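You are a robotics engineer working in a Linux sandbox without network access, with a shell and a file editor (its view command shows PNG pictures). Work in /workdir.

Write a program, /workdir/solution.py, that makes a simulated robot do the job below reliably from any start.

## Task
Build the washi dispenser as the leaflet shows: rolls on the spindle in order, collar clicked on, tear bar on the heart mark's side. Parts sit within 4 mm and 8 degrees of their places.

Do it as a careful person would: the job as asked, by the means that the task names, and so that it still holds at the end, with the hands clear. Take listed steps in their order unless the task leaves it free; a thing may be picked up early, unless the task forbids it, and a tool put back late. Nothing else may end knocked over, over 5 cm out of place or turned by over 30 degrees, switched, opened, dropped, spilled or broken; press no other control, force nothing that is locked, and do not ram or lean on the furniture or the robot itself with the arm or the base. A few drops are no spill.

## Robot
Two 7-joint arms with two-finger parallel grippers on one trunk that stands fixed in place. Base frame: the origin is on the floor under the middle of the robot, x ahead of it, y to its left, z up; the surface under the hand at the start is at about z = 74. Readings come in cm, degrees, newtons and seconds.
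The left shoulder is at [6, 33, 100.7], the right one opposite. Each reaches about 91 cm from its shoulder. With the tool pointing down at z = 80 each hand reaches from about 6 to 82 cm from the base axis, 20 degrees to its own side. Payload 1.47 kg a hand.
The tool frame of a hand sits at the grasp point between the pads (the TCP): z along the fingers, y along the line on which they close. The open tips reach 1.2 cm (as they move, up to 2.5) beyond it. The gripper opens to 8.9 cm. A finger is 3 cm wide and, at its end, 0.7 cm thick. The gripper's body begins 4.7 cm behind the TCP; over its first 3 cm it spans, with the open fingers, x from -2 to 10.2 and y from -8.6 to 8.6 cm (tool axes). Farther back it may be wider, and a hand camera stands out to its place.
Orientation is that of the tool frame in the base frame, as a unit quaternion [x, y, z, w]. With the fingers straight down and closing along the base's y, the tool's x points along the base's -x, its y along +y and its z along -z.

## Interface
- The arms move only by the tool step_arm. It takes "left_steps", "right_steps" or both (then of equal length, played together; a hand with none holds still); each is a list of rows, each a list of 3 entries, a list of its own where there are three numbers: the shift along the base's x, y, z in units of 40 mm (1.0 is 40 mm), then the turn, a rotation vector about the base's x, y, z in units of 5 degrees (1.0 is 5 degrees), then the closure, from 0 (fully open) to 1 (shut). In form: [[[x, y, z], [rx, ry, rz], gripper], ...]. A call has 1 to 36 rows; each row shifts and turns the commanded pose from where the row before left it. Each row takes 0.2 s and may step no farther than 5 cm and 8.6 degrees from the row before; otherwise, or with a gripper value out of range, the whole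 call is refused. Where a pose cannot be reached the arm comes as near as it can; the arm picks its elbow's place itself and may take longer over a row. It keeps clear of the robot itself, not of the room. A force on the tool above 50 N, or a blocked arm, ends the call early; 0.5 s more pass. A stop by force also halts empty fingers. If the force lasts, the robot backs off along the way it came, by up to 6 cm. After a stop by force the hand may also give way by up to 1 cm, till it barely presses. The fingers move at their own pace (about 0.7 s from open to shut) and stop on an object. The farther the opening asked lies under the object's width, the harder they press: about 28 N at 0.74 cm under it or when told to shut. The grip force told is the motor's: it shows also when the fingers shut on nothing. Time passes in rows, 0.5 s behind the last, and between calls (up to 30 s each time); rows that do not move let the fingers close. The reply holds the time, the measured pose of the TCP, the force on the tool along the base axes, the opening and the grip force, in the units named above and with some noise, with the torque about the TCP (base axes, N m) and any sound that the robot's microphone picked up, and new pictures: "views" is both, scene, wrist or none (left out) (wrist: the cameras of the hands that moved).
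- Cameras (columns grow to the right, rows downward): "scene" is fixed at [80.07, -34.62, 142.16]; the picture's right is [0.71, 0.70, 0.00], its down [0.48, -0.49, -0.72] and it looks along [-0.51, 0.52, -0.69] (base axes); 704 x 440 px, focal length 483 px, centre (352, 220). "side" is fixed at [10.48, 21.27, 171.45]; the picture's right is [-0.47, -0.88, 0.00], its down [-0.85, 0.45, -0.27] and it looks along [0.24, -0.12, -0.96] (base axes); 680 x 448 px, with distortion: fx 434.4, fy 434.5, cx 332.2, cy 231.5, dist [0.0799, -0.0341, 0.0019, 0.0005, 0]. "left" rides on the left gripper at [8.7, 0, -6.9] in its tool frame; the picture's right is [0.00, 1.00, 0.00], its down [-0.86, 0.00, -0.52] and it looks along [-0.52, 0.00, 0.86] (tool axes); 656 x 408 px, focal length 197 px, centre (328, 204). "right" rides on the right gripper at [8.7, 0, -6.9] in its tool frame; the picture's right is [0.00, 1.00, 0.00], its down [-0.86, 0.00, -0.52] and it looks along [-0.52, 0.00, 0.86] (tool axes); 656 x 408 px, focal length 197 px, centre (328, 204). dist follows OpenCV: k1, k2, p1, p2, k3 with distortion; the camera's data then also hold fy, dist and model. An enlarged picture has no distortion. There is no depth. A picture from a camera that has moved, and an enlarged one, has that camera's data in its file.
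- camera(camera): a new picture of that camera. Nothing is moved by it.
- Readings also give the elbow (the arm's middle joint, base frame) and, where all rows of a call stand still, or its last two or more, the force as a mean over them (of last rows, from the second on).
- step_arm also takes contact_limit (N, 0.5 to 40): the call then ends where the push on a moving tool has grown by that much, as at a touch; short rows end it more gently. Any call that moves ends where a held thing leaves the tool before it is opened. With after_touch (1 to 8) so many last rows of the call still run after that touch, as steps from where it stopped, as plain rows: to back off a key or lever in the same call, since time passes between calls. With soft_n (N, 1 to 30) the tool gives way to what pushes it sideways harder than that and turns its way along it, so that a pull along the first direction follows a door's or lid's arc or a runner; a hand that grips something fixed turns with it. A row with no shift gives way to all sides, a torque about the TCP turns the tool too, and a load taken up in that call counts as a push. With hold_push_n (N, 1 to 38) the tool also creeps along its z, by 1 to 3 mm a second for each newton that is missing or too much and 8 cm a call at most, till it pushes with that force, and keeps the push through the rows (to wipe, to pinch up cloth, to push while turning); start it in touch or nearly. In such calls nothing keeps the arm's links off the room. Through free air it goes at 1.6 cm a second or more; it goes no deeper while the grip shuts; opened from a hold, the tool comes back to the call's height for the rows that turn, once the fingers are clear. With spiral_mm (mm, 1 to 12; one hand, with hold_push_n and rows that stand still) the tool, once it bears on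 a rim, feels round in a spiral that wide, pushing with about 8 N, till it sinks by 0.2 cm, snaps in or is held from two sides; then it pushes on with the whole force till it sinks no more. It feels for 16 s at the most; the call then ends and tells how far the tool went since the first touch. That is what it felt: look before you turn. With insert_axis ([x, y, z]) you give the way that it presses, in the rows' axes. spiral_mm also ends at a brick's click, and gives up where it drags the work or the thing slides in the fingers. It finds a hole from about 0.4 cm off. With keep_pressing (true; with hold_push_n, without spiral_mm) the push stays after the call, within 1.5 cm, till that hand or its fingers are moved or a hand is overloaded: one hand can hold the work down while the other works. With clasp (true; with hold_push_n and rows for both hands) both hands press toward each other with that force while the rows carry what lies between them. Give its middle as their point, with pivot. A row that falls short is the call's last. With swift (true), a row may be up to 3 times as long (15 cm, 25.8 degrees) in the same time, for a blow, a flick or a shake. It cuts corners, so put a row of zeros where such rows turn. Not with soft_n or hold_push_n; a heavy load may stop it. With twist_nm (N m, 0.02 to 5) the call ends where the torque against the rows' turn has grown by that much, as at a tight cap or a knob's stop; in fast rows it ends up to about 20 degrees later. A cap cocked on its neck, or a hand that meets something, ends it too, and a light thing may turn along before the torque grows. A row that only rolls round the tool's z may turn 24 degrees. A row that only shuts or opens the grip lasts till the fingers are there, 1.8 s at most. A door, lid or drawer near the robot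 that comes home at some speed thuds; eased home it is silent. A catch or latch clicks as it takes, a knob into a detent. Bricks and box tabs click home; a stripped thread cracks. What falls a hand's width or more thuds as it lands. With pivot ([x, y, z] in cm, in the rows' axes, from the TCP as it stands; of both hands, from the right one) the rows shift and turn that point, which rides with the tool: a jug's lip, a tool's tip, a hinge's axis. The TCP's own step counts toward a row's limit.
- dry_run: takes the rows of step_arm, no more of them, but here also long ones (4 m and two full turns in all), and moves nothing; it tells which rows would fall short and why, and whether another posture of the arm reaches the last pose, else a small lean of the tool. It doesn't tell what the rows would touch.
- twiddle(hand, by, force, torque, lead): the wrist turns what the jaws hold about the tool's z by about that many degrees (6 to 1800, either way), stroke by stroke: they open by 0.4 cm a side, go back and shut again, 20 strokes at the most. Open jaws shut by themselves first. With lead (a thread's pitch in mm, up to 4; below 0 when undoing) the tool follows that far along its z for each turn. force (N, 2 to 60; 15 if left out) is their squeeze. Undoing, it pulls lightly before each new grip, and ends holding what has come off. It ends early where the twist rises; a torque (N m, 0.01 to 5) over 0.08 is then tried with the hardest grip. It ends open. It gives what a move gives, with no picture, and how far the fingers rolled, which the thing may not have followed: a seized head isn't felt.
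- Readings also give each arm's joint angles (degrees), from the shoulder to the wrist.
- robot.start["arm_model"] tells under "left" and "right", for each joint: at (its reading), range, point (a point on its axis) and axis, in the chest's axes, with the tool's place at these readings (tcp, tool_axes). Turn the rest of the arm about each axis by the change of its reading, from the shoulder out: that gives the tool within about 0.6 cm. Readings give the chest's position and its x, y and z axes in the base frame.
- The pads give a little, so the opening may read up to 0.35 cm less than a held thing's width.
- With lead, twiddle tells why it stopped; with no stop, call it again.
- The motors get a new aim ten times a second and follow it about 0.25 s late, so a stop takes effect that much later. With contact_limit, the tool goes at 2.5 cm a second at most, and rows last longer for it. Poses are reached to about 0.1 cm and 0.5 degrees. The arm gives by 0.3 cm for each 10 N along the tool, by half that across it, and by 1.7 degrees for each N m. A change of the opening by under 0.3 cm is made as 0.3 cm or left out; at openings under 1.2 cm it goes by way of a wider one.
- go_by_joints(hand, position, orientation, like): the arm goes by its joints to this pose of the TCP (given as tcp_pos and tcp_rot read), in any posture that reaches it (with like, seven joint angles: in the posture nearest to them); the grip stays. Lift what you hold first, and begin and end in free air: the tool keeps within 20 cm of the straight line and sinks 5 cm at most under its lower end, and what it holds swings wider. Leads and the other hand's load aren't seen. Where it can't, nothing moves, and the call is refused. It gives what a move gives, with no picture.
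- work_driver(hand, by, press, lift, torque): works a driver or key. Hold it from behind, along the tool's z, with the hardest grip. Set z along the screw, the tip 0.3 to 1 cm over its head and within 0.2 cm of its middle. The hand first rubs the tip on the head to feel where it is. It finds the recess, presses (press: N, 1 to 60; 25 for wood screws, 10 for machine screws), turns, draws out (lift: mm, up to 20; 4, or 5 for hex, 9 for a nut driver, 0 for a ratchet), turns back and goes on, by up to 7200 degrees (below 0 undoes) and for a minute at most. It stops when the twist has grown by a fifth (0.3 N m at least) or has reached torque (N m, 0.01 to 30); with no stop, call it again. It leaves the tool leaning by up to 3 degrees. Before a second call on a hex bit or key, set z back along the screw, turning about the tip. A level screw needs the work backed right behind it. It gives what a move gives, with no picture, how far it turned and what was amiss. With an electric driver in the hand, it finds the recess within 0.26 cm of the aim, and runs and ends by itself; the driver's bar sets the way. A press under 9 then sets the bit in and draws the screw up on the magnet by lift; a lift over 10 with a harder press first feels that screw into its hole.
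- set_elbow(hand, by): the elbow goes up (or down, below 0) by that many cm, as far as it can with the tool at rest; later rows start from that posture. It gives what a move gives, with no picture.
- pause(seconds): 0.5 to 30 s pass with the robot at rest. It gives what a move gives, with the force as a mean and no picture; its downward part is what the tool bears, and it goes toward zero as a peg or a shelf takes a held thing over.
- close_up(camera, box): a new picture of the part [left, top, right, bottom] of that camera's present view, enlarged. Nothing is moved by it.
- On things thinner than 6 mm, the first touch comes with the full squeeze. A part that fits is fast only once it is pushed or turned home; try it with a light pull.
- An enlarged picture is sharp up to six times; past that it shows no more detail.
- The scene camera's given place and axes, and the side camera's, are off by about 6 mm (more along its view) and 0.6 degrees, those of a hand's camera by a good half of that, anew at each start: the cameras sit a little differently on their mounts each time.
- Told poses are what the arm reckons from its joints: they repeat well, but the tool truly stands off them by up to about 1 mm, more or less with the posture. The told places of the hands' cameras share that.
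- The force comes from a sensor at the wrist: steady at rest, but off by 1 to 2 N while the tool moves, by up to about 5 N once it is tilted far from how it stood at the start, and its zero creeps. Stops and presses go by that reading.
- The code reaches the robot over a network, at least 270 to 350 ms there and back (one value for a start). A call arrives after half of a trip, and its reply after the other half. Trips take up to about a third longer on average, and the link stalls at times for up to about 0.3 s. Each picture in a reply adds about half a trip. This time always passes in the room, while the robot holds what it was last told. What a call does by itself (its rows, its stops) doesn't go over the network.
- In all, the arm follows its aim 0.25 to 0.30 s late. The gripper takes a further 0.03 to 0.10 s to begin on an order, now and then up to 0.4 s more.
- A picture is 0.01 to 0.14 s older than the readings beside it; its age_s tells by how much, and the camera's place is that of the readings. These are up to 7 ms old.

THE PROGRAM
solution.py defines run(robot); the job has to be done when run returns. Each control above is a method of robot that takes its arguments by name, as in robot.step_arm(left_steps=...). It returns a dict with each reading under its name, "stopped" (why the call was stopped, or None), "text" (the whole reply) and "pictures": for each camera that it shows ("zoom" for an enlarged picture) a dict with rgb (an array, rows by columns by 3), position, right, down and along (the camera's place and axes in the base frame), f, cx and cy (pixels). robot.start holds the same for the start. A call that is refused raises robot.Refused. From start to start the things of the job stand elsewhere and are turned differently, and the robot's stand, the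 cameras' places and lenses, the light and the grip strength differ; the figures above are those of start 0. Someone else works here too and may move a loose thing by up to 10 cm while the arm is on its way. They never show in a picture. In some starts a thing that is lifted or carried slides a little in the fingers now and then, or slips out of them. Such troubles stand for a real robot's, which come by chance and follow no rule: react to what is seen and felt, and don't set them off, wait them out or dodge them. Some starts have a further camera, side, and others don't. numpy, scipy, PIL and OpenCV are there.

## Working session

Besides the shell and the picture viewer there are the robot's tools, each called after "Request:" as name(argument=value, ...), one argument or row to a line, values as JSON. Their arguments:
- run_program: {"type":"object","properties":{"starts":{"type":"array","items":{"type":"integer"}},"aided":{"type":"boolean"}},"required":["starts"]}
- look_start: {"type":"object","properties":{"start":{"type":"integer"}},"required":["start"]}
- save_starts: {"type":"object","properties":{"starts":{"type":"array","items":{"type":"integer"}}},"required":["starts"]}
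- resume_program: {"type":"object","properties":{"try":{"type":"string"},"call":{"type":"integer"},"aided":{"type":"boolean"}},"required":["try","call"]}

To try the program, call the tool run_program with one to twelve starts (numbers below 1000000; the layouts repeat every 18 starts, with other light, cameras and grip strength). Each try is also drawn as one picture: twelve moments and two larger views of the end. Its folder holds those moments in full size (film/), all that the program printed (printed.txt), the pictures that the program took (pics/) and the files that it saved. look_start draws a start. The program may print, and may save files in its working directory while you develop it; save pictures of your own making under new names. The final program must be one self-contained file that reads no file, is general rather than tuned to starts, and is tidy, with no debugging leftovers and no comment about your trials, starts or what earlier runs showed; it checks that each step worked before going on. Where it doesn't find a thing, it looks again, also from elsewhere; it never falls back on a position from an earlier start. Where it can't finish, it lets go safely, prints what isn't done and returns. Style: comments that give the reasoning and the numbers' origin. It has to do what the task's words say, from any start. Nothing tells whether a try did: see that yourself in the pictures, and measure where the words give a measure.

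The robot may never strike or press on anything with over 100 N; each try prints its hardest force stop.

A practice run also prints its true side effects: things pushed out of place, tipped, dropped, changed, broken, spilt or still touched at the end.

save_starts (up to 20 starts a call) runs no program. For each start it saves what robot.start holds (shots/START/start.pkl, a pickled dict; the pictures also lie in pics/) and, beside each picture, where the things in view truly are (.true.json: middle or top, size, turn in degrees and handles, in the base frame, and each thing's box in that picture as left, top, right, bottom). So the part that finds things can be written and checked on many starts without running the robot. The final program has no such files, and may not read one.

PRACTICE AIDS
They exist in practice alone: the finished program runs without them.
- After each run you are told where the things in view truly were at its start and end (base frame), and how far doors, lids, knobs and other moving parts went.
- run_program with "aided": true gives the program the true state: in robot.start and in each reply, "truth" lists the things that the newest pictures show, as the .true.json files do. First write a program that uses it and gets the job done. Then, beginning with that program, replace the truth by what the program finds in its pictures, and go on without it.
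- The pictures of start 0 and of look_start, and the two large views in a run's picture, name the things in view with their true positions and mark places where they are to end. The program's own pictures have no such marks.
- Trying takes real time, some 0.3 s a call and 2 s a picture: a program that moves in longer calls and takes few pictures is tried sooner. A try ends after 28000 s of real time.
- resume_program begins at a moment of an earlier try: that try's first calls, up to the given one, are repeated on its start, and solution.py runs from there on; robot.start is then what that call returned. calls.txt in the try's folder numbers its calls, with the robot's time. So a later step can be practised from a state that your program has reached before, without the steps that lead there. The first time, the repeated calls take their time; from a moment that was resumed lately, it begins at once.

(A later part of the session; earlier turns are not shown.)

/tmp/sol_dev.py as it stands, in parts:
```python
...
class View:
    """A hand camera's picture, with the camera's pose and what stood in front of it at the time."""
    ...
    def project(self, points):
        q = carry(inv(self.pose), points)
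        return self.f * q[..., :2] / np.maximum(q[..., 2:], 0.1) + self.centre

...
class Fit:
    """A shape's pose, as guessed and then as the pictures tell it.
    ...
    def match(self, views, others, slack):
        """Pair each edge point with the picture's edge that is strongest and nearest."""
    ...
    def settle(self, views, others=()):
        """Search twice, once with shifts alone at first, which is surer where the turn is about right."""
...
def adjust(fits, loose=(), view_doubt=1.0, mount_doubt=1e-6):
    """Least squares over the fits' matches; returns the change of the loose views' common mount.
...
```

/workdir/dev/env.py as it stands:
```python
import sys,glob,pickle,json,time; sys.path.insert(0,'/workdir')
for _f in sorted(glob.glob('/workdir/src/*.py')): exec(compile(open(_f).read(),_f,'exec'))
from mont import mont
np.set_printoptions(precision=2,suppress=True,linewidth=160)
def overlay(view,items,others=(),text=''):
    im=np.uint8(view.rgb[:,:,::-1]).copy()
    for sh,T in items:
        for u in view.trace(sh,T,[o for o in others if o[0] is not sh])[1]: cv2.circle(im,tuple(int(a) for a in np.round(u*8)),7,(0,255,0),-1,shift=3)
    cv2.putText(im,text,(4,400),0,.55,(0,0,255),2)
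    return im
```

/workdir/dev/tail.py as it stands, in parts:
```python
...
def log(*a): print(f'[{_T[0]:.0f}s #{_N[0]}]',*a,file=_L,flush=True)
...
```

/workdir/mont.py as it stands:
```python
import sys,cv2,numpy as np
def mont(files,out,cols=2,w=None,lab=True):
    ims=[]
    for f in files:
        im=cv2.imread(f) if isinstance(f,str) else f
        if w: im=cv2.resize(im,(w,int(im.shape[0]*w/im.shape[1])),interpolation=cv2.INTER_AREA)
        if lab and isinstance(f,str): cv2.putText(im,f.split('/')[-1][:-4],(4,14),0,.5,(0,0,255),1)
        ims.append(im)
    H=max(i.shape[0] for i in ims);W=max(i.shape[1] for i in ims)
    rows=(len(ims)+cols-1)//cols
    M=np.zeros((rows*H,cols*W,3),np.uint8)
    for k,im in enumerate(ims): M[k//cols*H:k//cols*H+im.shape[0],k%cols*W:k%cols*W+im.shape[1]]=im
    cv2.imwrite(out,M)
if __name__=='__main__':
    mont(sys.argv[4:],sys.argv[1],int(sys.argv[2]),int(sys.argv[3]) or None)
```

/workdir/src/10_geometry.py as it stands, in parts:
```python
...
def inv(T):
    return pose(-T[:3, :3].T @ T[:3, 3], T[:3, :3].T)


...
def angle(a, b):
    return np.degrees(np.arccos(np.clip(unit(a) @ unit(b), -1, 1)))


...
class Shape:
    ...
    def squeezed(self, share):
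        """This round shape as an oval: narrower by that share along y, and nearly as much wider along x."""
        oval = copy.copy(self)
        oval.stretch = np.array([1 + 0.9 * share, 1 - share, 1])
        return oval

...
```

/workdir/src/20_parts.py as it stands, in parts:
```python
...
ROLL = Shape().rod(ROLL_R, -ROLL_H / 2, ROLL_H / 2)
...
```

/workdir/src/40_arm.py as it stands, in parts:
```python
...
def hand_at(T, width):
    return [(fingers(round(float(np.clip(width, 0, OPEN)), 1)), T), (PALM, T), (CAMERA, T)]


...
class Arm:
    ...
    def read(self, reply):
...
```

Request:
run_program(
  starts=[13,200,201,202,203,204],
)

```text
start 13: the program ran to its end; ended at 683 s after 344 calls; force stops 0; side effects: none; picture: runs/013_start13/film.png
truly, at the start (base frame, cm): dispenser cheek middle [30.2, 11.4, 78.7], turned -90.0 degrees; dispenser cheek middle [36.2, 11.4, 78.7], turned -90.0 degrees; tear bar middle [45.7, 11.0, 76.5], turned -90.0 degrees; roll spindle middle [36.3, -28.6, 76.7], turned -68.0 degrees; washi roll middle [25.4, -23.5, 75.8], turned 119.0 degrees; washi roll middle [23.8, -12.6, 75.7], turned -127.0 degrees; washi roll middle [44.6, -21.5, 75.8], turned -38.0 degrees; washi roll middle [24.5, 4.3, 75.8], turned 51.0 degrees; washi roll middle [52.7, -22.5, 75.8], turned -101.0 degrees; spindle collar middle [48.9, -6.7, 75.6], turned -33.0 degrees; folded teal t-shirt middle [58.2, -48.4, 77.0], turned -89.0 degrees; folded teal t-shirt middle [58.8, -47.9, 75.0], turned -91.0 degrees; dispenser base middle [34.2, -8.0, 76.0], turned -90.0 degrees; dispenser kit board middle [39.2, -8.0, 75.4], turned -90.0 degrees; dispenser leaflet middle [72.4, -10.3, 87.3], turned -91.0 degrees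; yellow t-shirt middle [61.4, 33.3, 77.7], its own corners (two of the hem, then the upper outer ends) [[62.8, 28.4, 74.5], [56.8, 30.2, 74.6], [52.7, 33.1, 74.5], [62.7, 36.8, 74.6]], the middle of its top edge [56.8, 31.5, 79.1], 18% lying open
truly, at the end (base frame, cm): dispenser cheek middle [34.3, -2.4, 79.0], turned 1.0 degrees; dispenser cheek middle [34.3, -13.6, 79.0], turned 0.0 degrees; tear bar middle [31.2, -8.0, 80.3], turned -90.0 degrees; roll spindle middle [35.6, -7.8, 81.0], turned 0.0 degrees; washi roll middle [35.6, -4.7, 81.0], turned -180.0 degrees; washi roll middle [35.6, -6.2, 81.0], turned 1.0 degrees; washi roll middle [35.6, -7.8, 81.0], turned -180.0 degrees; washi roll middle [35.6, -9.5, 81.0], turned -180.0 degrees; washi roll middle [35.7, -11.0, 81.0], turned -180.0 degrees; spindle collar middle [35.7, -12.4, 81.0], turned -180.0 degrees; red tape gun middle [41.1, 62.0, 76.9], turned 0.0 degrees; folded teal t-shirt middle [58.2, -48.4, 77.0], turned -89.0 degrees
not seen in place: first cheek, spindle, tear bar
not seen in place: first cheek, second cheek, spindle, tear bar
not seen in place: first cheek, second cheek
not seen in place: first cheek, second cheek, spindle, tear bar
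not seen in place: spindle
not seen in place: first cheek, second cheek, spindle, tear bar
Not done: check the dispenser

start 200: the program ran to its end; ended at 708 s after 364 calls; force stops 0; side effects: none; picture: runs/013_start200/film.png
truly, at the start (base frame, cm): dispenser cheek middle [40.2, 16.4, 78.7], turned -90.0 degrees; dispenser cheek middle [46.2, 16.4, 78.7], turned -90.0 degrees; tear bar middle [55.7, 16.0, 76.5], turned -90.0 degrees; roll spindle middle [48.7, 9.2, 77.2], turned 141.0 degrees; washi roll middle [33.3, -13.4, 75.5], turned 127.0 degrees; washi roll middle [55.4, -26.3, 75.8], turned 124.0 degrees; washi roll middle [64.7, 0.2, 75.6], turned 50.0 degrees; washi roll middle [63.0, -15.7, 75.8], turned 82.0 degrees; washi roll middle [55.9, 0.7, 75.8], turned 136.0 degrees; spindle collar middle [53.4, -6.8, 75.6], turned -81.0 degrees; dispenser base middle [44.2, -3.0, 76.0], turned -90.0 degrees; dispenser kit board middle [49.2, -3.0, 75.4], turned -90.0 degrees; dispenser leaflet middle [83.1, -1.6, 87.3], turned -78.0 degrees
truly, at the end (base frame, cm): dispenser cheek middle [44.3, 2.5, 79.0], turned 0.0 degrees; dispenser cheek middle [44.3, -8.6, 79.0], turned 0.0 degrees; tear bar middle [41.3, -3.0, 80.3], turned -90.0 degrees; roll spindle middle [45.7, -3.0, 81.0], turned 0.0 degrees; washi roll middle [45.7, 0.1, 81.0], turned -180.0 degrees; washi roll middle [45.7, -1.6, 81.0], turned -180.0 degrees; washi roll middle [45.7, -3.1, 81.0], turned 0.0 degrees; washi roll middle [45.7, -4.6, 81.0], turned 0.0 degrees; washi roll middle [45.7, -6.2, 81.0], turned -180.0 degrees; spindle collar middle [45.7, -7.5, 81.0], turned -180.0 degrees
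the fingers closed to 4.0 cm on the orange roll
there is no clear way for the right arm
there is no clear way for the right arm
there is no clear way for the right arm
not seen in place: first cheek, tear bar
not seen in place: first cheek, second cheek, spindle
The dispenser is built.

start 201: the program ran to its end; ended at 613 s after 304 calls; force stops 0; side effects: none; picture: runs/013_start201/film.png
truly, at the start (base frame, cm): dispenser cheek middle [45.2, 16.4, 78.7], turned -90.0 degrees; dispenser cheek middle [51.2, 16.4, 78.7], turned -90.0 degrees; tear bar middle [60.7, 16.0, 76.5], turned -90.0 degrees; roll spindle middle [69.8, -24.9, 80.5], turned -163.0 degrees; washi roll middle [38.6, -31.4, 75.3], turned -53.0 degrees; washi roll middle [48.5, -25.0, 75.8], turned -29.0 degrees; washi roll middle [47.7, -17.4, 75.8], turned 119.0 degrees; washi roll middle [56.5, -19.5, 75.8], turned 124.0 degrees; washi roll middle [38.0, -10.2, 75.4], turned 151.0 degrees; spindle collar middle [61.4, -0.6, 75.6], turned -23.0 degrees; folded teal t-shirt middle [73.2, -43.4, 77.0], turned -89.0 degrees; dispenser base middle [49.2, -3.0, 76.0], turned -90.0 degrees; folded teal t-shirt middle [73.8, -42.8, 75.0], turned -91.0 degrees; dispenser kit board middle [54.2, -3.0, 75.4], turned -90.0 degrees; dispenser leaflet middle [88.1, 2.6, 87.3], turned -93.0 degrees
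truly, at the end (base frame, cm): dispenser cheek middle [49.3, 2.5, 79.0], turned 0.0 degrees; dispenser cheek middle [49.3, -8.6, 79.0], turned 0.0 degrees; tear bar middle [46.2, -3.0, 80.3], turned -90.0 degrees; roll spindle middle [50.5, -3.0, 81.0], turned -180.0 degrees; washi roll middle [50.5, 0.2, 81.0], turned 0.0 degrees; washi roll middle [50.5, -1.5, 81.0], turned -180.0 degrees; washi roll middle [50.5, -3.0, 81.0], turned -179.0 degrees; washi roll middle [50.5, -4.6, 81.0], turned 0.0 degrees; washi roll middle [50.5, -6.1, 81.0], turned -180.0 degrees; spindle collar middle [50.5, -7.5, 81.0], turned -180.0 degrees
The dispenser is built.

start 202: the program ran to its end; ended at 132 s after 99 calls; force stops 0; side effects: none; picture: runs/013_start202/film.png
truly, at the start (base frame, cm): dispenser cheek middle [30.2, 21.4, 78.7], turned -90.0 degrees; dispenser cheek middle [36.2, 21.4, 78.7], turned -90.0 degrees; tear bar middle [45.7, 21.0, 76.5], turned -90.0 degrees; roll spindle middle [41.2, 5.4, 76.7], turned 6.0 degrees; washi roll middle [27.9, -25.9, 75.8], turned 40.0 degrees; washi roll middle [36.0, -19.7, 75.8], turned 47.0 degrees; washi roll middle [52.3, -9.3, 75.8], turned 104.0 degrees; washi roll middle [32.7, -9.3, 75.8], turned 76.0 degrees; washi roll middle [23.7, -7.4, 75.7], turned -8.0 degrees; spindle collar middle [44.5, 5.5, 75.6], turned 20.0 degrees; dispenser leaflet middle [71.1, 7.2, 87.3], turned -100.0 degrees; yellow t-shirt middle [61.3, 43.3, 77.7], its own corners (two of the hem, then the upper outer ends) [[62.8, 38.5, 74.5], [56.8, 40.2, 74.6], [52.6, 43.1, 74.5], [62.6, 46.8, 74.6]], the middle of its top edge [56.8, 41.5, 79.1], 18% lying open; dispenser kit board middle [39.2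, 2.0, 75.4], turned -90.0 degrees; dispenser base middle [34.2, 2.0, 76.0], turned -90.0 degrees; t-shirt basket middle [60.2, 43.0, 77.2], turned 0.0 degrees; folded teal t-shirt middle [58.2, -38.4, 77.0], turned -89.0 degrees
truly, at the end (base frame, cm): dispenser cheek middle [30.2, 21.4, 78.7], turned -90.0 degrees; dispenser cheek middle [36.2, 21.4, 78.7], turned -90.0 degrees; tear bar middle [45.7, 21.0, 76.5], turned -90.0 degrees; roll spindle middle [41.2, 5.4, 76.7], turned 6.0 degrees; washi roll middle [27.9, -25.9, 75.8], turned 40.0 degrees; washi roll middle [36.0, -19.7, 75.8], turned 47.0 degrees; washi roll middle [52.3, -9.3, 75.8], turned 104.0 degrees; washi roll middle [32.7, -9.3, 75.8], turned 76.0 degrees; washi roll middle [23.7, -7.4, 75.7], turned -8.0 degrees; spindle collar middle [44.5, 5.5, 75.6], turned 20.0 degrees; folded teal t-shirt middle [58.2, -38.4, 77.0], turned -89.0 degrees
there is no way to take the spindle
there is no way to take the spindle
there is no way to take the spindle
there is no way to take the spindle
there is no way to take the spindle
there is no way to take the spindle
Not done: stand the spindle up; thread the pink roll; thread the teal roll; thread the orange roll; thread the purple roll; thread the black roll; set the collar on; click the collar home; find the heart mark; set the first cheek in; set the second cheek in; lay the spindle in the notches; set the tear bar in; check the dispenser

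start 203: the program ran to its end; ended at 692 s after 362 calls; force stops 0; side effects: none; picture: runs/013_start203/film.png
truly, at the start (base frame, cm): dispenser cheek middle [30.2, 21.4, 78.7], turned -90.0 degrees; dispenser cheek middle [36.2, 21.4, 78.7], turned -90.0 degrees; tear bar middle [45.7, 21.0, 76.5], turned -90.0 degrees; roll spindle middle [41.1, 16.5, 76.7], turned 175.0 degrees; washi roll middle [52.4, -18.2, 75.8], turned -170.0 degrees; washi roll middle [31.9, -22.7, 75.8], turned -17.0 degrees; washi roll middle [45.6, 2.4, 75.8], turned 179.0 degrees; washi roll middle [55.0, -11.2, 75.5], turned -24.0 degrees; washi roll middle [39.5, -10.1, 75.8], turned 78.0 degrees; spindle collar middle [26.2, -10.2, 75.6], turned -23.0 degrees; yellow t-shirt middle [61.4, 43.3, 77.7], its own corners (two of the hem, then the upper outer ends) [[62.8, 38.4, 74.5], [56.8, 40.2, 74.6], [52.7, 43.1, 74.5], [62.7, 46.8, 74.6]], the middle of its top edge [56.8, 41.5, 79.1], 18% lying open; t-shirt basket middle [60.2, 43.0, 77.2], turned 0.0 degrees; dispenser base middle [34.2, 2.0, 76.0], turned -90.0 degrees; dispenser kit board middle [39.2, 2.0, 75.4], turned -90.0 degrees; dispenser leaflet middle [72.9, 2.7, 87.3], turned -93.0 degrees; folded teal t-shirt middle [58.2, -38.4, 77.0], turned -89.0 degrees
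truly, at the end (base frame, cm): dispenser cheek middle [34.3, 7.5, 79.0], turned 0.0 degrees; dispenser cheek middle [34.3, -3.6, 79.0], turned 0.0 degrees; tear bar middle [31.2, 2.0, 80.3], turned -90.0 degrees; roll spindle middle [35.6, 2.0, 81.0], turned 0.0 degrees; washi roll middle [35.6, 5.2, 81.0], turned 180.0 degrees; washi roll middle [35.6, 3.4, 81.0], turned -1.0 degrees; washi roll middle [35.6, 1.9, 81.0], turned 179.0 degrees; washi roll middle [35.6, 0.4, 81.0], turned 0.0 degrees; washi roll middle [35.6, -1.1, 81.0], turned 180.0 degrees; spindle collar middle [35.6, -2.5, 81.0], turned 0.0 degrees; folded teal t-shirt middle [58.2, -38.4, 77.0], turned -89.0 degrees
the left arm can't go there: it found no way there; nothing moved
not seen in place: first cheek, second cheek, spindle, tear bar
not seen in place: first cheek, spindle, tear bar
The dispenser is built.

start 204: the program ran to its end; ended at 639 s after 328 calls; force stops 0; side effects: none; picture: runs/013_start204/film.png
truly, at the start (base frame, cm): dispenser cheek middle [35.2, 16.4, 78.7], turned -90.0 degrees; dispenser cheek middle [41.2, 16.4, 78.7], turned -90.0 degrees; tear bar middle [50.7, 16.0, 76.5], turned -90.0 degrees; roll spindle middle [57.1, -3.9, 76.5], turned -96.0 degrees; washi roll middle [31.2, -24.7, 75.8], turned 103.0 degrees; washi roll middle [52.9, -26.4, 75.8], turned -42.0 degrees; washi roll middle [28.4, -2.9, 75.5], turned 41.0 degrees; washi roll middle [55.5, -16.9, 75.8], turned 7.0 degrees; washi roll middle [48.3, -14.7, 75.8], turned -40.0 degrees; spindle collar middle [30.1, 7.1, 75.6], turned 143.0 degrees; folded teal t-shirt middle [63.2, -43.4, 77.0], turned -89.0 degrees; folded teal t-shirt middle [63.8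, -42.8, 75.0], turned -91.0 degrees; dispenser kit board middle [44.2, -3.0, 75.4], turned -90.0 degrees; dispenser base middle [39.2, -3.0, 76.0], turned -90.0 degrees; dispenser leaflet middle [77.3, -1.5, 87.3], turned -97.0 degrees; yellow t-shirt middle [66.3, 38.3, 77.7], its own corners (two of the hem, then the upper outer ends) [[67.8, 33.5, 74.5], [61.8, 35.2, 74.6], [57.6, 38.1, 74.5], [67.6, 41.8, 74.6]], the middle of its top edge [61.8, 36.5, 79.1], 18% lying open
truly, at the end (base frame, cm): dispenser cheek middle [39.3, 2.6, 79.0], turned 0.0 degrees; dispenser cheek middle [39.3, -8.5, 79.0], turned 0.0 degrees; tear bar middle [36.2, -2.9, 80.3], turned -90.0 degrees; roll spindle middle [40.6, -2.9, 81.0], turned 0.0 degrees; washi roll middle [40.6, 0.3, 81.0], turned -180.0 degrees; washi roll middle [40.6, -1.4, 81.0], turned 0.0 degrees; washi roll middle [40.6, -2.9, 81.0], turned -180.0 degrees; washi roll middle [40.6, -4.5, 81.0], turned 0.0 degrees; washi roll middle [40.6, -6.0, 81.0], turned 0.0 degrees; spindle collar middle [40.6, -7.4, 81.0], turned 0.0 degrees
not seen in place: first cheek, spindle, tear bar
not seen in place: first cheek, second cheek
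The dispenser is built.
```

View /workdir/runs/013_start201/film.png

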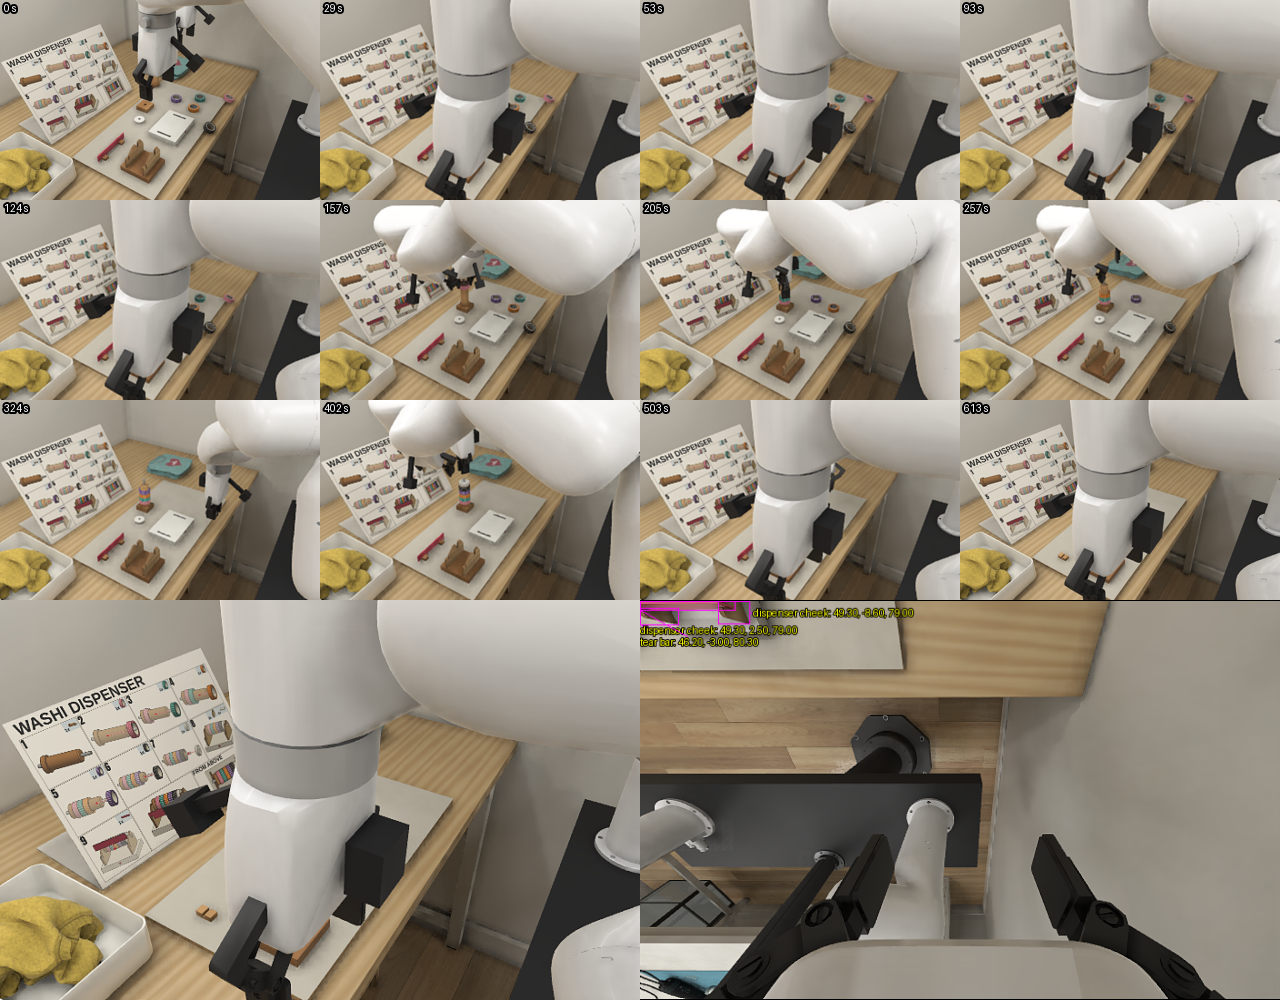

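```bash
cd /workdir; for d in runs/013*; do echo "== $d $(tail -1 $d/log.txt)"; grep -E "LOWER.*False|TROUBLE|TEXT|push" $d/log.txt | cut -c1-130 | uniq -f3 | head -14; done
```

```text
== runs/013_start13 [683s #344] END real 1167
[318s #170] LOWER black roll False height 0.0 off [ 0.01 -0.01  1.43]
[411s #216]   TEXT step_arm ['heard: snap']
[411s #216]   push {'hold_push_n': 25} [ 49.35 -13.49  89.58] [-5.4, -2.5, 24.3]
[554s #279] LOWER spindle False height 0.0 off [-0.01 -0.04  2.65]
[636s #322] TROUBLE not seen in place: first cheek, spindle, tear bar
[645s #326] TROUBLE not seen in place: first cheek, second cheek, spindle, tear bar
[653s #330] TROUBLE not seen in place: first cheek, second cheek
[662s #334] TROUBLE not seen in place: first cheek, second cheek, spindle, tear bar
[669s #338] TROUBLE not seen in place: spindle
[676s #342] TROUBLE not seen in place: first cheek, second cheek, spindle, tear bar
== runs/013_start200 [707s #364] END real 1153
[228s #117] TROUBLE the fingers closed to 4.0 cm on the orange roll
[378s #201] TROUBLE there is no clear way for the right arm
[451s #240]   TEXT step_arm ['heard: snap']
[451s #240]   push {'hold_push_n': 25} [59.49 -8.3  89.59] [-5.2, -2.8, 25.4]
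[477s #253] TROUBLE there is no clear way for the right arm
[667s #350] TROUBLE not seen in place: first cheek, tear bar
[685s #356] TROUBLE not seen in place: first cheek, second cheek, spindle
== runs/013_start201 [613s #304] END real 947
[410s #202]   TEXT step_arm ['heard: snap']
[410s #202]   push {'hold_push_n': 25} [64.39 -8.08 89.7 ] [-7.4, -2.3, 25.2]
== runs/013_start202 [131s #99] END real 221
[53s #47] TROUBLE there is no way to take the spindle
== runs/013_start203 [692s #362] END real 1160
[108s #60] LOWER spindle False height 0.0 off [-0.04 -0.02  1.65]
[115s #66] TROUBLE the left arm can't go there: it found no way there; nothing moved
[464s #250]   TEXT step_arm ['heard: snap']
[464s #250]   push {'hold_push_n': 25} [49.63 -3.76 89.59] [-3.0, 4.0, 23.4]
[502s #268] LOWER first cheek False height 0.0 off [ 0.02 -0.07  1.37]
[668s #352] TROUBLE not seen in place: first cheek, second cheek, spindle, tear bar
[676s #356] TROUBLE not seen in place: first cheek, spindle, tear bar
== runs/013_start204 [639s #328] END real 1012
[384s #205]   TEXT step_arm ['heard: snap']
[384s #205]   push {'hold_push_n': 25} [54.6  -8.47 89.7 ] [-5.9, -3.1, 24.8]
[468s #246] LOWER second cheek False height 0.0 off [ 0.04 -0.01  1.09]
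[600s #314] TROUBLE not seen in place: first cheek, spindle, tear bar
[617s #320] TROUBLE not seen in place: first cheek, second cheek
```

```bash
cd /workdir; cat > dev/lg.sh <<'E'
#!/bin/bash
# lg.sh run pattern
grep -E "$2" runs/$1/log.txt | sed -e 's/array(//g' -e 's/  */ /g' -e 's/\[ /[/g' -e 's/ \]/]/g' -e 's/0\.\([0-9]\)/.\1/g' | cut -c1-${3:-210}
E
chmod +x dev/lg.sh; dev/lg.sh 013_start13 "sight|CONFIRM|LOWER" | head -62
```

```text
[92s #54] sight spindle 2 .46 592 [-.2 .11 .09 -.22 -1.74 -.53] | host .69 186 [.09 -.21 -.14 -.21 .31 .25] | obs [[0. , .03, .12])] 
[100s #57] LOWER spindle True height .0 off [.01 -.02 .14]
[106s #62] CONFIRM spindle 2 .48 725 [-.02 -.03 .07 -.06 .22 0.] | host .69 182 [.07 -0. .11 -.33 -.08 -.46] | obs [[.03, -.03, -.14])] ('ERR', [-.02, -.02, -.04]), np.float64(.2))
[133s #74] sight pink roll 2 .59 508 [-0. -.09 .02 .13 .64 -.09] | host .53 650 [-.07 .02 -.11 .44 .05 -0.] | obs [[-.06, -.03, -.01])] 
[146s #79] LOWER pink roll True height 3.23125 off [.04 .02 -.14]
[153s #84] CONFIRM pink roll 2 .65 407 [-.05 -.02 .19 -.09 -.11 -0.] | host .45 452 [-.01 0. .03 .88 .07 -0.] | obs [[-.05, -.11, -.13])] ('ERR', [-.01, 0. , .17]), np.float64(1.0))
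[176s #96] sight teal roll 2 .57 407 [.2 .15 -.08 -.23 .57 -.04] | host .51 927 [.05 .07 .07 .34 .4 0.] | obs [[.07, -.15, .33])] 
[189s #101] LOWER teal roll True height 1.7454545454545456 off [.03 -.04 -.14]
[195s #106] CONFIRM teal roll 2 .64 365 [-.04 -.01 .06 .08 1.23 0.] | host .43 652 [-.04 -.03 .03 -.91 -.45 -0.] | obs [[-.07, -.19, .15])] ('ERR', [.06, .02, .03]), np.float64(.2))
[218s #119] sight orange roll 2 .52 471 [.04 .12 -.02 -.12 1.51 -.47] | host .5 1033 [.01 .04 -.06 .07 -.52 -0.] | obs [[-.07, .14, -.04])] 
[232s #124] LOWER orange roll True height .5666666666666668 off [.04 .02 -.06]
[239s #129] CONFIRM orange roll 2 .7 375 [-.07 .03 .09 .51 .38 0.] | host .46 772 [-0. -.07 .03 .36 .68 0.] | obs [[-.02, -.25, .22])] ('ERR', [-0. , -.01, .06]), np.float64(.9))
[267s #143] sight purple roll 2 .51 454 [.27 .1 -.11 -.1 3.08 .25] | host .52 1224 [-0. .01 .11 -.3 -.15 0.] | obs [[-.05, -.13, .02])] 
[280s #148] LOWER purple roll True height .0 off [.06 .03 .09]
[286s #153] CONFIRM purple roll 2 .7 326 [.05 -.04 -0. .44 .31 0.] | host .48 1000 [.01 -.02 -.08 .4 .1 -0.] | obs [[-.01, -.2 , .26])] ('ERR', [.01, .09, .08]), np.float64(.8))
[310s #166] sight black roll 2 .5 506 [.21 .07 -.1 -.98 .46 -.05] | host .51 1402 [-.01 .05 .08 -1.23 -.06 0.] | obs [[-.04, .13, -.07])] 
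[318s #170] LOWER black roll False height .0 off [.01 -.01 1.43]
[327s #175] sight black roll 2 .57 422 [-.1 .04 -.12 -.14 7.69 -.15] | host .51 1419 [.02 -.03 .07 .33 .21 -0.] | obs [[.03, -.11, .15])] 
[334s #179] sight black roll 2 .58 355 [-.11 -.07 .08 -.2 -.37 .05] | host .54 1447 [.03 .05 -.05 -.08 -.11 -0.] | obs [[.02, -.14, .08])] 
[345s #184] LOWER black roll True height .0 off [.09 -.02 .06]
[351s #189] CONFIRM black roll 2 .75 343 [.06 .01 -.02 -.29 .18 -0.] | host .51 1157 [-.02 -.03 -.07 .19 -.32 0.] | obs [[-.07, -.18, .15])] ('ERR', [-.03, .05, .05]), np.float64(.1))
[381s #203] sight collar 2 .45 441 [.04 .05 -.05 .49 -.06 -.01] | host .58 1686 [-.07 .05 .06 -.28 .01 0.] | obs [[-.11, -.14, .07])] 
[391s #206] LOWER collar True height .0 off [.05 .02 .04]
[397s #211] CONFIRM collar 2 .61 429 [-.14 -.03 .05 .1 -.29 -0.] | host .56 1274 [-.01 -.06 .03 .44 .09 0.] | obs [[-.15, -.41, .18])] ('ERR', [-.01, -.05, .03]), np.float64(.1))
[453s #234] sight first cheek 2 .62 584 [-.01 -.08 .01 -.05 .09 -.2] | host .88 423 [.1 .13 -0. .07 -.04 .05] | obs [[.18, .23, 0.])] 
[461s #237] LOWER first cheek True height .0 off [.04 .01 .04]
[467s #242] CONFIRM first cheek 2 .78 566 [.03 0. 0. -.01 .08 -.02] | host .84 413 [.01 -.01 -.02 -.05 -.02 -.01] | obs [[.17, .25, .01])] ('ERR', [.02, .01, .02]), np.float64(.1))
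[494s #254] sight second cheek 2 .75 401 [.12 .02 .04 .19 .24 -.12] | host .78 917 [-.01 -.17 .01 -.02 .1 -.01] | obs [[-.12, -.16, -0.])] 
[502s #257] LOWER second cheek True height .0 off [-.05 .03 -0.]
[508s #262] CONFIRM second cheek 2 .79 495 [-.04 -.01 .02 0. .21 .57] | host .8 783 [-.02 -0. -0. .04 .08 .17] | obs [[-.1 , -.17, -.05])] ('ERR', [-0. , -0. , .02]), np.float64(.4))
[547s #276] sight spindle 2 .54 458 [-.19 -.09 .17 .74 -1.27 -.73] | host .72 812 [.07 .07 .01 .16 -.12 .01] | obs [[-.03, -.2 , .05])] 
[554s #279] LOWER spindle False height .0 off [-.01 -.04 2.65]
[561s #284] sight spindle 2 .56 493 [-.1 .12 .22 .81 8.48 -.86] | host .7 962 [.03 -.03 .02 -.39 .26 -.06] | obs [[-.26, -.15, -.16])] 
[564s #287] sight spindle 2 .59 493 [-.1 -.01 -.01 .16 1.37 -.19] | host .71 1003 [-.02 .02 .03 .15 .02 -.07] | obs [[-.22, -.18, -.04])] 
[575s #290] LOWER spindle True height .0 off [.07 .04 -.06]
[581s #295] CONFIRM spindle 2 .56 537 [.07 -.06 -.13 .39 -.09 0.] | host .66 994 [.09 -.05 0. -.03 -.21 .19] | obs [[-.07, -.21, -.01])] ('ERR', [.01, .18, -.02]), np.float64(.4))
[609s #308] sight tear bar 2 .67 433 [.13 -.02 -.05 .29 -1.16 -.3] | host .48 1297 [-.09 .14 .02 .11 .37 .03] | obs [[.14, .34, -.08])] 
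[618s #311] LOWER tear bar True height .0 off [.03 -.02 -.08]
[624s #316] CONFIRM tear bar 2 .83 504 [0. -.01 -.11 -.47 .03 .27] | host .5 1464 [.01 .01 -.04 -.1 -.15 .21] | obs [[.15, .43, -.02])] ('ERR', [.01, 0. , -.06]), np.float64(.3))
[636s #322] CONFIRM first cheek 2 .57 467 [-.11 -.1 -.01 .45 -.1 -.01] | host .51 288 [-.17 -.47 -.04 .13 -.14 -.21] | obs [[.09, -.12, .01])] ('ERR', [.08, .37, .05]), np.float64(.4))
[636s #322] CONFIRM second cheek 2 .63 391 [.04 -.4 .35 .71 -.01 1.37] | host .58 292 [.16 -.1 .46 -.03 -.04 -.05] | obs [[.35, -.69, .25])] ('ERR', [.04, .17, -.07]), np.float64(1.7))
[636s #322] CONFIRM spindle 2 .58 647 [.07 .19 .1 -.87 .41 0.] | host .5 288 [.01 -.01 .02 -.02 -0. 0.] | obs [[.14, -.07, .28])] ('ERR', [.09, .49, -.25]), np.float64(1.2))
[636s #322] CONFIRM tear bar 2 .7 531 [-.13 -.04 .16 .93 -.11 .15] | host .6 288 [-.08 .04 -.19 -.02 .24 .01] | obs [[.3 , -.38, .51])] ('ERR', [.12, .39, -.09]), np.float64(1.0))
[645s #326] CONFIRM first cheek 2 .35 476 [0. .38 .71 .13 .5 .11] | host .8 269 [-.06 .4 -.23 .44 -.04 -.2] | obs [[-.07, .28, -.12])] ('ERR', [.08, -.02, .98]), np.float64(.7))
[645s #326] CONFIRM second cheek 2 .63 314 [-.37 .67 -.57 1. .44 .41] | host .69 302 [-.45 .35 -.98 .44 -.21 -.22] | obs [[-.13, .63, -.71])] ('ERR', [.05, .32, .37]), np.float64(1.1))
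[645s #326] CONFIRM spindle 2 .59 609 [-.18 -.51 -.61 .58 -.23 0.] | host .65 308 [-.07 -.02 -.15 .42 -.08 -.15] | obs [[.28, .04, -1.39])] ('ERR', [.35, .34, .61]), np.float64(.3))
[645s #326] CONFIRM tear bar 2 .73 412 [.4 .25 -.51 1.11 -.51 .08] | host .68 301 [.01 .01 .04 -.1 .29 .03] | obs [[-.03, .21, -1.14])] ('ERR', [.26, .08, .57]), np.float64(1.2))
[653s #330] CONFIRM first cheek 2 .44 473 [.61 .11 1.08 -.9 .48 .23] | host .71 228 [.11 .1 .23 -.24 .14 .19] | obs [[.08, -.04, -.8])] ('ERR', [.49, 0. , .82]), np.float64(.7))
[653s #330] CONFIRM second cheek 2 .53 443 [.32 .06 .7 -.73 .44 .63] | host .73 226 [-.05 .01 -.09 -.08 .03 -.04] | obs [[-.09, .19, -1.01])] ('ERR', [.28, -.06, .59]), np.float64(.7))
[653s #330] CONFIRM spindle 2 .46 684 [.43 .68 -.23 -1.19 .94 0.] | host .72 245 [.37 -.06 .69 -.32 0. .14] | obs [[.28, .09, .03])] ('ERR', [-.01, .12, -.14]), np.float64(.8))
[653s #330] CONFIRM tear bar 2 .76 368 [.12 -.26 .58 .49 3.1 2.84] | host .72 246 [-0. -0. -.01 .03 -.1 0.] | obs [[.14, -.04, -.12])] ('ERR', [-.16, .05, -.24]), np.float64(3.6))
[662s #334] CONFIRM first cheek 2 .58 463 [.04 .13 -.02 .23 -.41 .26] | host .58 291 [-.05 -.47 -.05 .07 -.18 .13] | obs [[-.03, .07, -.02])] ('ERR', [.08, .6 , .03]), np.float64(.3))
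[662s #334] CONFIRM second cheek 2 .71 403 [-.02 .13 -0. .06 -.31 .6] | host .59 291 [-0. .01 -.01 .12 -.06 .09] | obs [[.07, .2 , .01])] ('ERR', [.05, .59, .03]), np.float64(.4))
[662s #334] CONFIRM spindle 2 .62 620 [.03 -.1 -.35 -.27 .42 0.] | host .58 291 [0. .01 -.01 .12 -.15 -.05] | obs [[-.01, .18, -.06])] ('ERR', [.11, .82, -.05]), np.float64(.6))
[662s #334] CONFIRM tear bar 2 .71 529 [.71 0. .01 .03 -.17 .55] | host .75 224 [-0. .62 -0. -.07 .03 -.03] | obs [[-.15, .5 , .03])] ('ERR', [.07, .56, .1]), np.float64(.6))
[669s #338] CONFIRM first cheek 2 .56 499 [.11 -.07 .09 -.15 -.09 .09] | host .58 328 [.04 -.28 .03 -.06 -.17 -.16] | obs [[-.11, .14, 0.])] ('ERR', [.09, .21, .05]), np.float64(.3))
[669s #338] CONFIRM second cheek 2 .67 348 [.09 .01 -0. -.76 .07 .41] | host .77 281 [-.01 .25 .04 .15 -.34 -.03] | obs [[-.11, .43, -.3])] ('ERR', [.04, .04, -.08]), np.float64(1.2))
[669s #338] CONFIRM spindle 2 .58 677 [.13 -.09 -.26 -.29 .19 -0.] | host .74 283 [0. -.01 .01 .09 -.09 -.03] | obs [[-.04, -.1 , -.54])] ('ERR', [.14, .32, -.18]), np.float64(.6))
[669s #338] CONFIRM tear bar 2 .78 521 [.22 -.01 -.3 .36 -.55 -.05] | host .76 279 [0. .02 -.03 .04 .24 .03] | obs [[-.54, .15, -.38])] ('ERR', [-0. , .25, -.32]), np.float64(.8))
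[676s #342] CONFIRM first cheek 2 .39 540 [.43 -.34 .52 -.99 -.48 -.89] | host .64 260 [.01 -.54 -.1 -.34 .27 -.03] | obs [[-.29, .12, .05])] ('ERR', [.42, .2 , .59]), np.float64(1.3))
[676s #342] CONFIRM second cheek 2 .6 395 [.18 -.32 .24 -.7 .23 .81] | host .62 259 [-.01 0. -.03 -.09 .27 .09] | obs [[.05, .08, .66])] ('ERR', [.19, .22, .41]), np.float64(.9))
[676s #342] CONFIRM spindle 2 .58 676 [.33 .32 .12 -1.76 .92 0.] | host .62 255 [-.01 0. -.03 -.19 .06 -.02] | obs [[-.22, .36, .77])] ('ERR', [.3 , .37, .48]), np.float64(1.4))
```

```bash
cd /workdir; R=runs/013_start13; python mont.py v/a.png 3 656 $R/o165_sight.jpg $R/o166_sight.jpg $R/o142_sight.jpg $R/o275_sight.jpg $R/o276_sight.jpg $R/o295_conf.jpg $R/o320_conf.jpg $R/o322_conf.jpg $R/o334_conf.jpg 2>&1 | tail -1; ls $R/o3[23]*
```

```text
runs/013_start13/o320_conf.jpg
runs/013_start13/o322_conf.jpg
runs/013_start13/o324_conf.jpg
runs/013_start13/o326_conf.jpg
runs/013_start13/o328_conf.jpg
runs/013_start13/o330_conf.jpg
runs/013_start13/o332_conf.jpg
runs/013_start13/o334_conf.jpg
runs/013_start13/o336_conf.jpg
runs/013_start13/o338_conf.jpg
```

View /workdir/v/a.png

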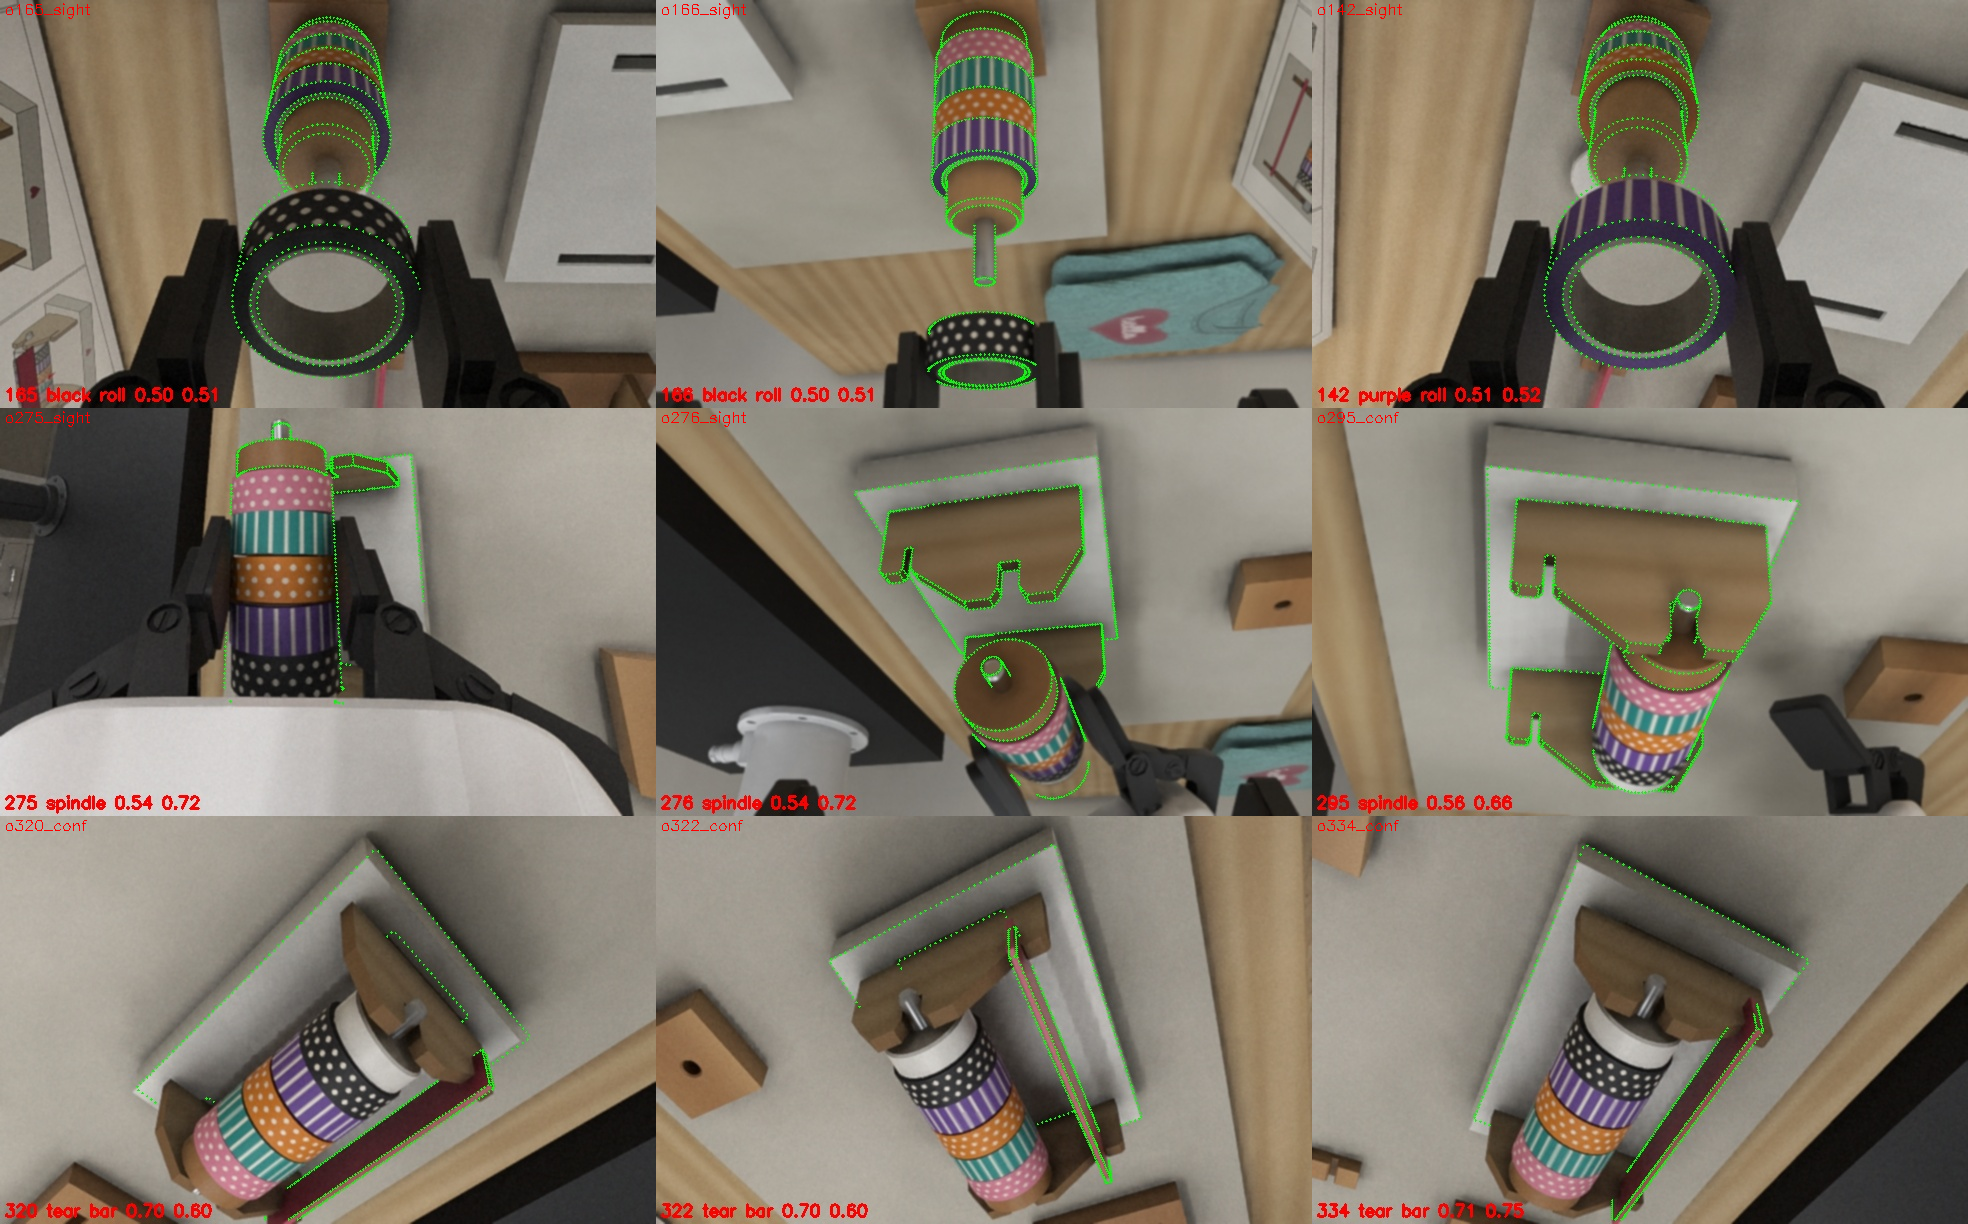

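```bash
cd /workdir; cat > dev/rec.py <<'E'
exec(open('/workdir/dev/env.py').read())
def load(pat):
    out=[]
    for f in sorted(glob.glob(f'/workdir/runs/{pat}/rec.pkl')):
        for r in pickle.load(open(f,'rb')): r['run']=f.split('/')[-2]; out.append(r)
    return out
def mkview(v):
    p=dict(v['pic']); p['rgb']=cv2.imdecode(p['rgb'],1) if p['rgb'].ndim<3 else p['rgb']
    o='left' if v['side']=='right' else 'right'
    return View(p,v['mount'],hand_at(*v['tools'][v['side']])[:2]+hand_at(*v['tools'][o]))
E
cat > dev/t14.py <<'E'
exec(open('/workdir/dev/rec.py').read())
R=[r for r in load('013*') if r['what']=='sight' and r['held'] and 'roll' in r['name']]
print(len(R)); ims=[]
for r in R[::3]:
    v=mkview(r['views'][0]); T,w=r['views'][0]['tools'][r['held'][0]]
    f=Fit(ROLL.squeezed(1-w/4.2),r['pose'],[.2,.1,.2,1,3,1],T[:3,:3]).settle([v]); best=(0,)
    for sx in np.arange(.99,1.05,.01):
        for sy in np.arange(.95,1.011,.01):
            s=copy.copy(ROLL); s.stretch=np.array([sx,sy,1]); g=Fit(s,f.pose,[.2,.1,.2,1,3,1],T[:3,:3])
            for sl in(3,2,1.3,1.3): g.match([v],[],sl); adjust([g])
            g.match([v],[],1.3)
            if g.score>best[0]: best=(g.score,sx,sy,g)
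    g=best[3]
    print(r['run'][-8:],r['name'][:6],w,'old',round(f.score,2),'best',np.array(best[:3]),'hold',(inv(T)@g.pose)[:3,3],'was',(inv(T)@r['pose'])[:3,3],'guess',(inv(T)@r['guess'])[:3,3],'xaxis',round(angle(r['pose'][:3,1],T[:3,1])))
    ims.append(cv2.resize(overlay(v,[(g.shape,g.pose)])[150:,180:480],None,fx=2,fy=2))
mont(ims[:6],'v/a.png',3)
E
python dev/t14.py
```

```text
28
_start13 pink r 4.04 old 0.62 best [0.63 1.05 0.99] hold [ 0.37 -0.09  2.27] was [ 0.51 -0.09  2.11] guess [ 0.51 -0.    2.1 ] xaxis 0
_start13 purple 4.0 old 0.55 best [0.64 1.05 1.01] hold [-0.11  0.1   2.35] was [0.34 0.1  1.89] guess [0.05 0.   2.  ] xaxis 0
_start13 black  4.08 old 0.58 best [0.71 1.01 1.01] hold [-0.13  0.05  1.97] was [0.06 0.05 1.78] guess [0.17 0.11 1.7 ] xaxis 1
start200 orange 4.0 old 0.68 best [0.83 1.03 1.01] hold [-0.83 -0.02  2.35] was [-0.36 -0.01  1.97] guess [-0.65  0.    2.18] xaxis 0
start200 black  4.0 old 0.57 best [0.71 1.04 1.01] hold [-0.18  0.    2.19] was [0.25 0.   1.81] guess [-0.01  0.    2.02] xaxis 0
start201 orange 4.07 old 0.65 best [0.7  1.01 0.98] hold [0.03 0.13 1.94] was [0.08 0.13 1.89] guess [ 0.04 -0.    2.  ] xaxis 0
start203 pink r 4.05 old 0.53 best [0.61 1.05 1.01] hold [-0.25  0.07  2.22] was [0.14 0.06 1.86] guess [0.01 0.   2.  ] xaxis 0
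start203 purple 4.05 old 0.54 best [0.61 1.05 1.01] hold [-0.27  0.1   2.21] was [0.08 0.09 1.89] guess [-0.02  0.    1.86] xaxis 0
start204 teal r 4.0 old 0.58 best [0.67 1.05 1.01] hold [-0.23  0.09  2.06] was [0.21 0.09 1.69] guess [-0.01  0.    1.9 ] xaxis 0
start204 black  4.05 old 0.59 best [0.71 1.05 1.01] hold [-0.32  0.06  2.27] was [0.02 0.05 1.97] guess [-0.08 -0.    2.01] xaxis 0
```

```bash
cd /workdir; cat > dev/t15.py <<'E'
exec(open('/workdir/dev/rec.py').read())
R=[r for r in load('013_start204') if r['what']=='sight' and 'roll' in r['name']]
ims=[]
for r in (R[0],R[4],R[5]):
  for k in (0,1):
    v=mkview(r['views'][k]); c=v.project(r['pose'][:3,3]); s=v.f*2.9/np.linalg.norm(v.eye-r['pose'][:3,3])
    raw=cv2.imdecode(r['views'][k]['pic']['rgb'],1)[:,:,::-1]
    M=np.float32([[300/s,0,300-c[0]*300/s],[0,300/s,300-c[1]*300/s]])
    ims.append(cv2.warpAffine(np.ascontiguousarray(raw),M,(600,600),flags=cv2.INTER_CUBIC))
mont(ims[::2]+ims[1::2],'v/a.png',3,500)
E
python dev/t15.py
```

```text
(no output)
```

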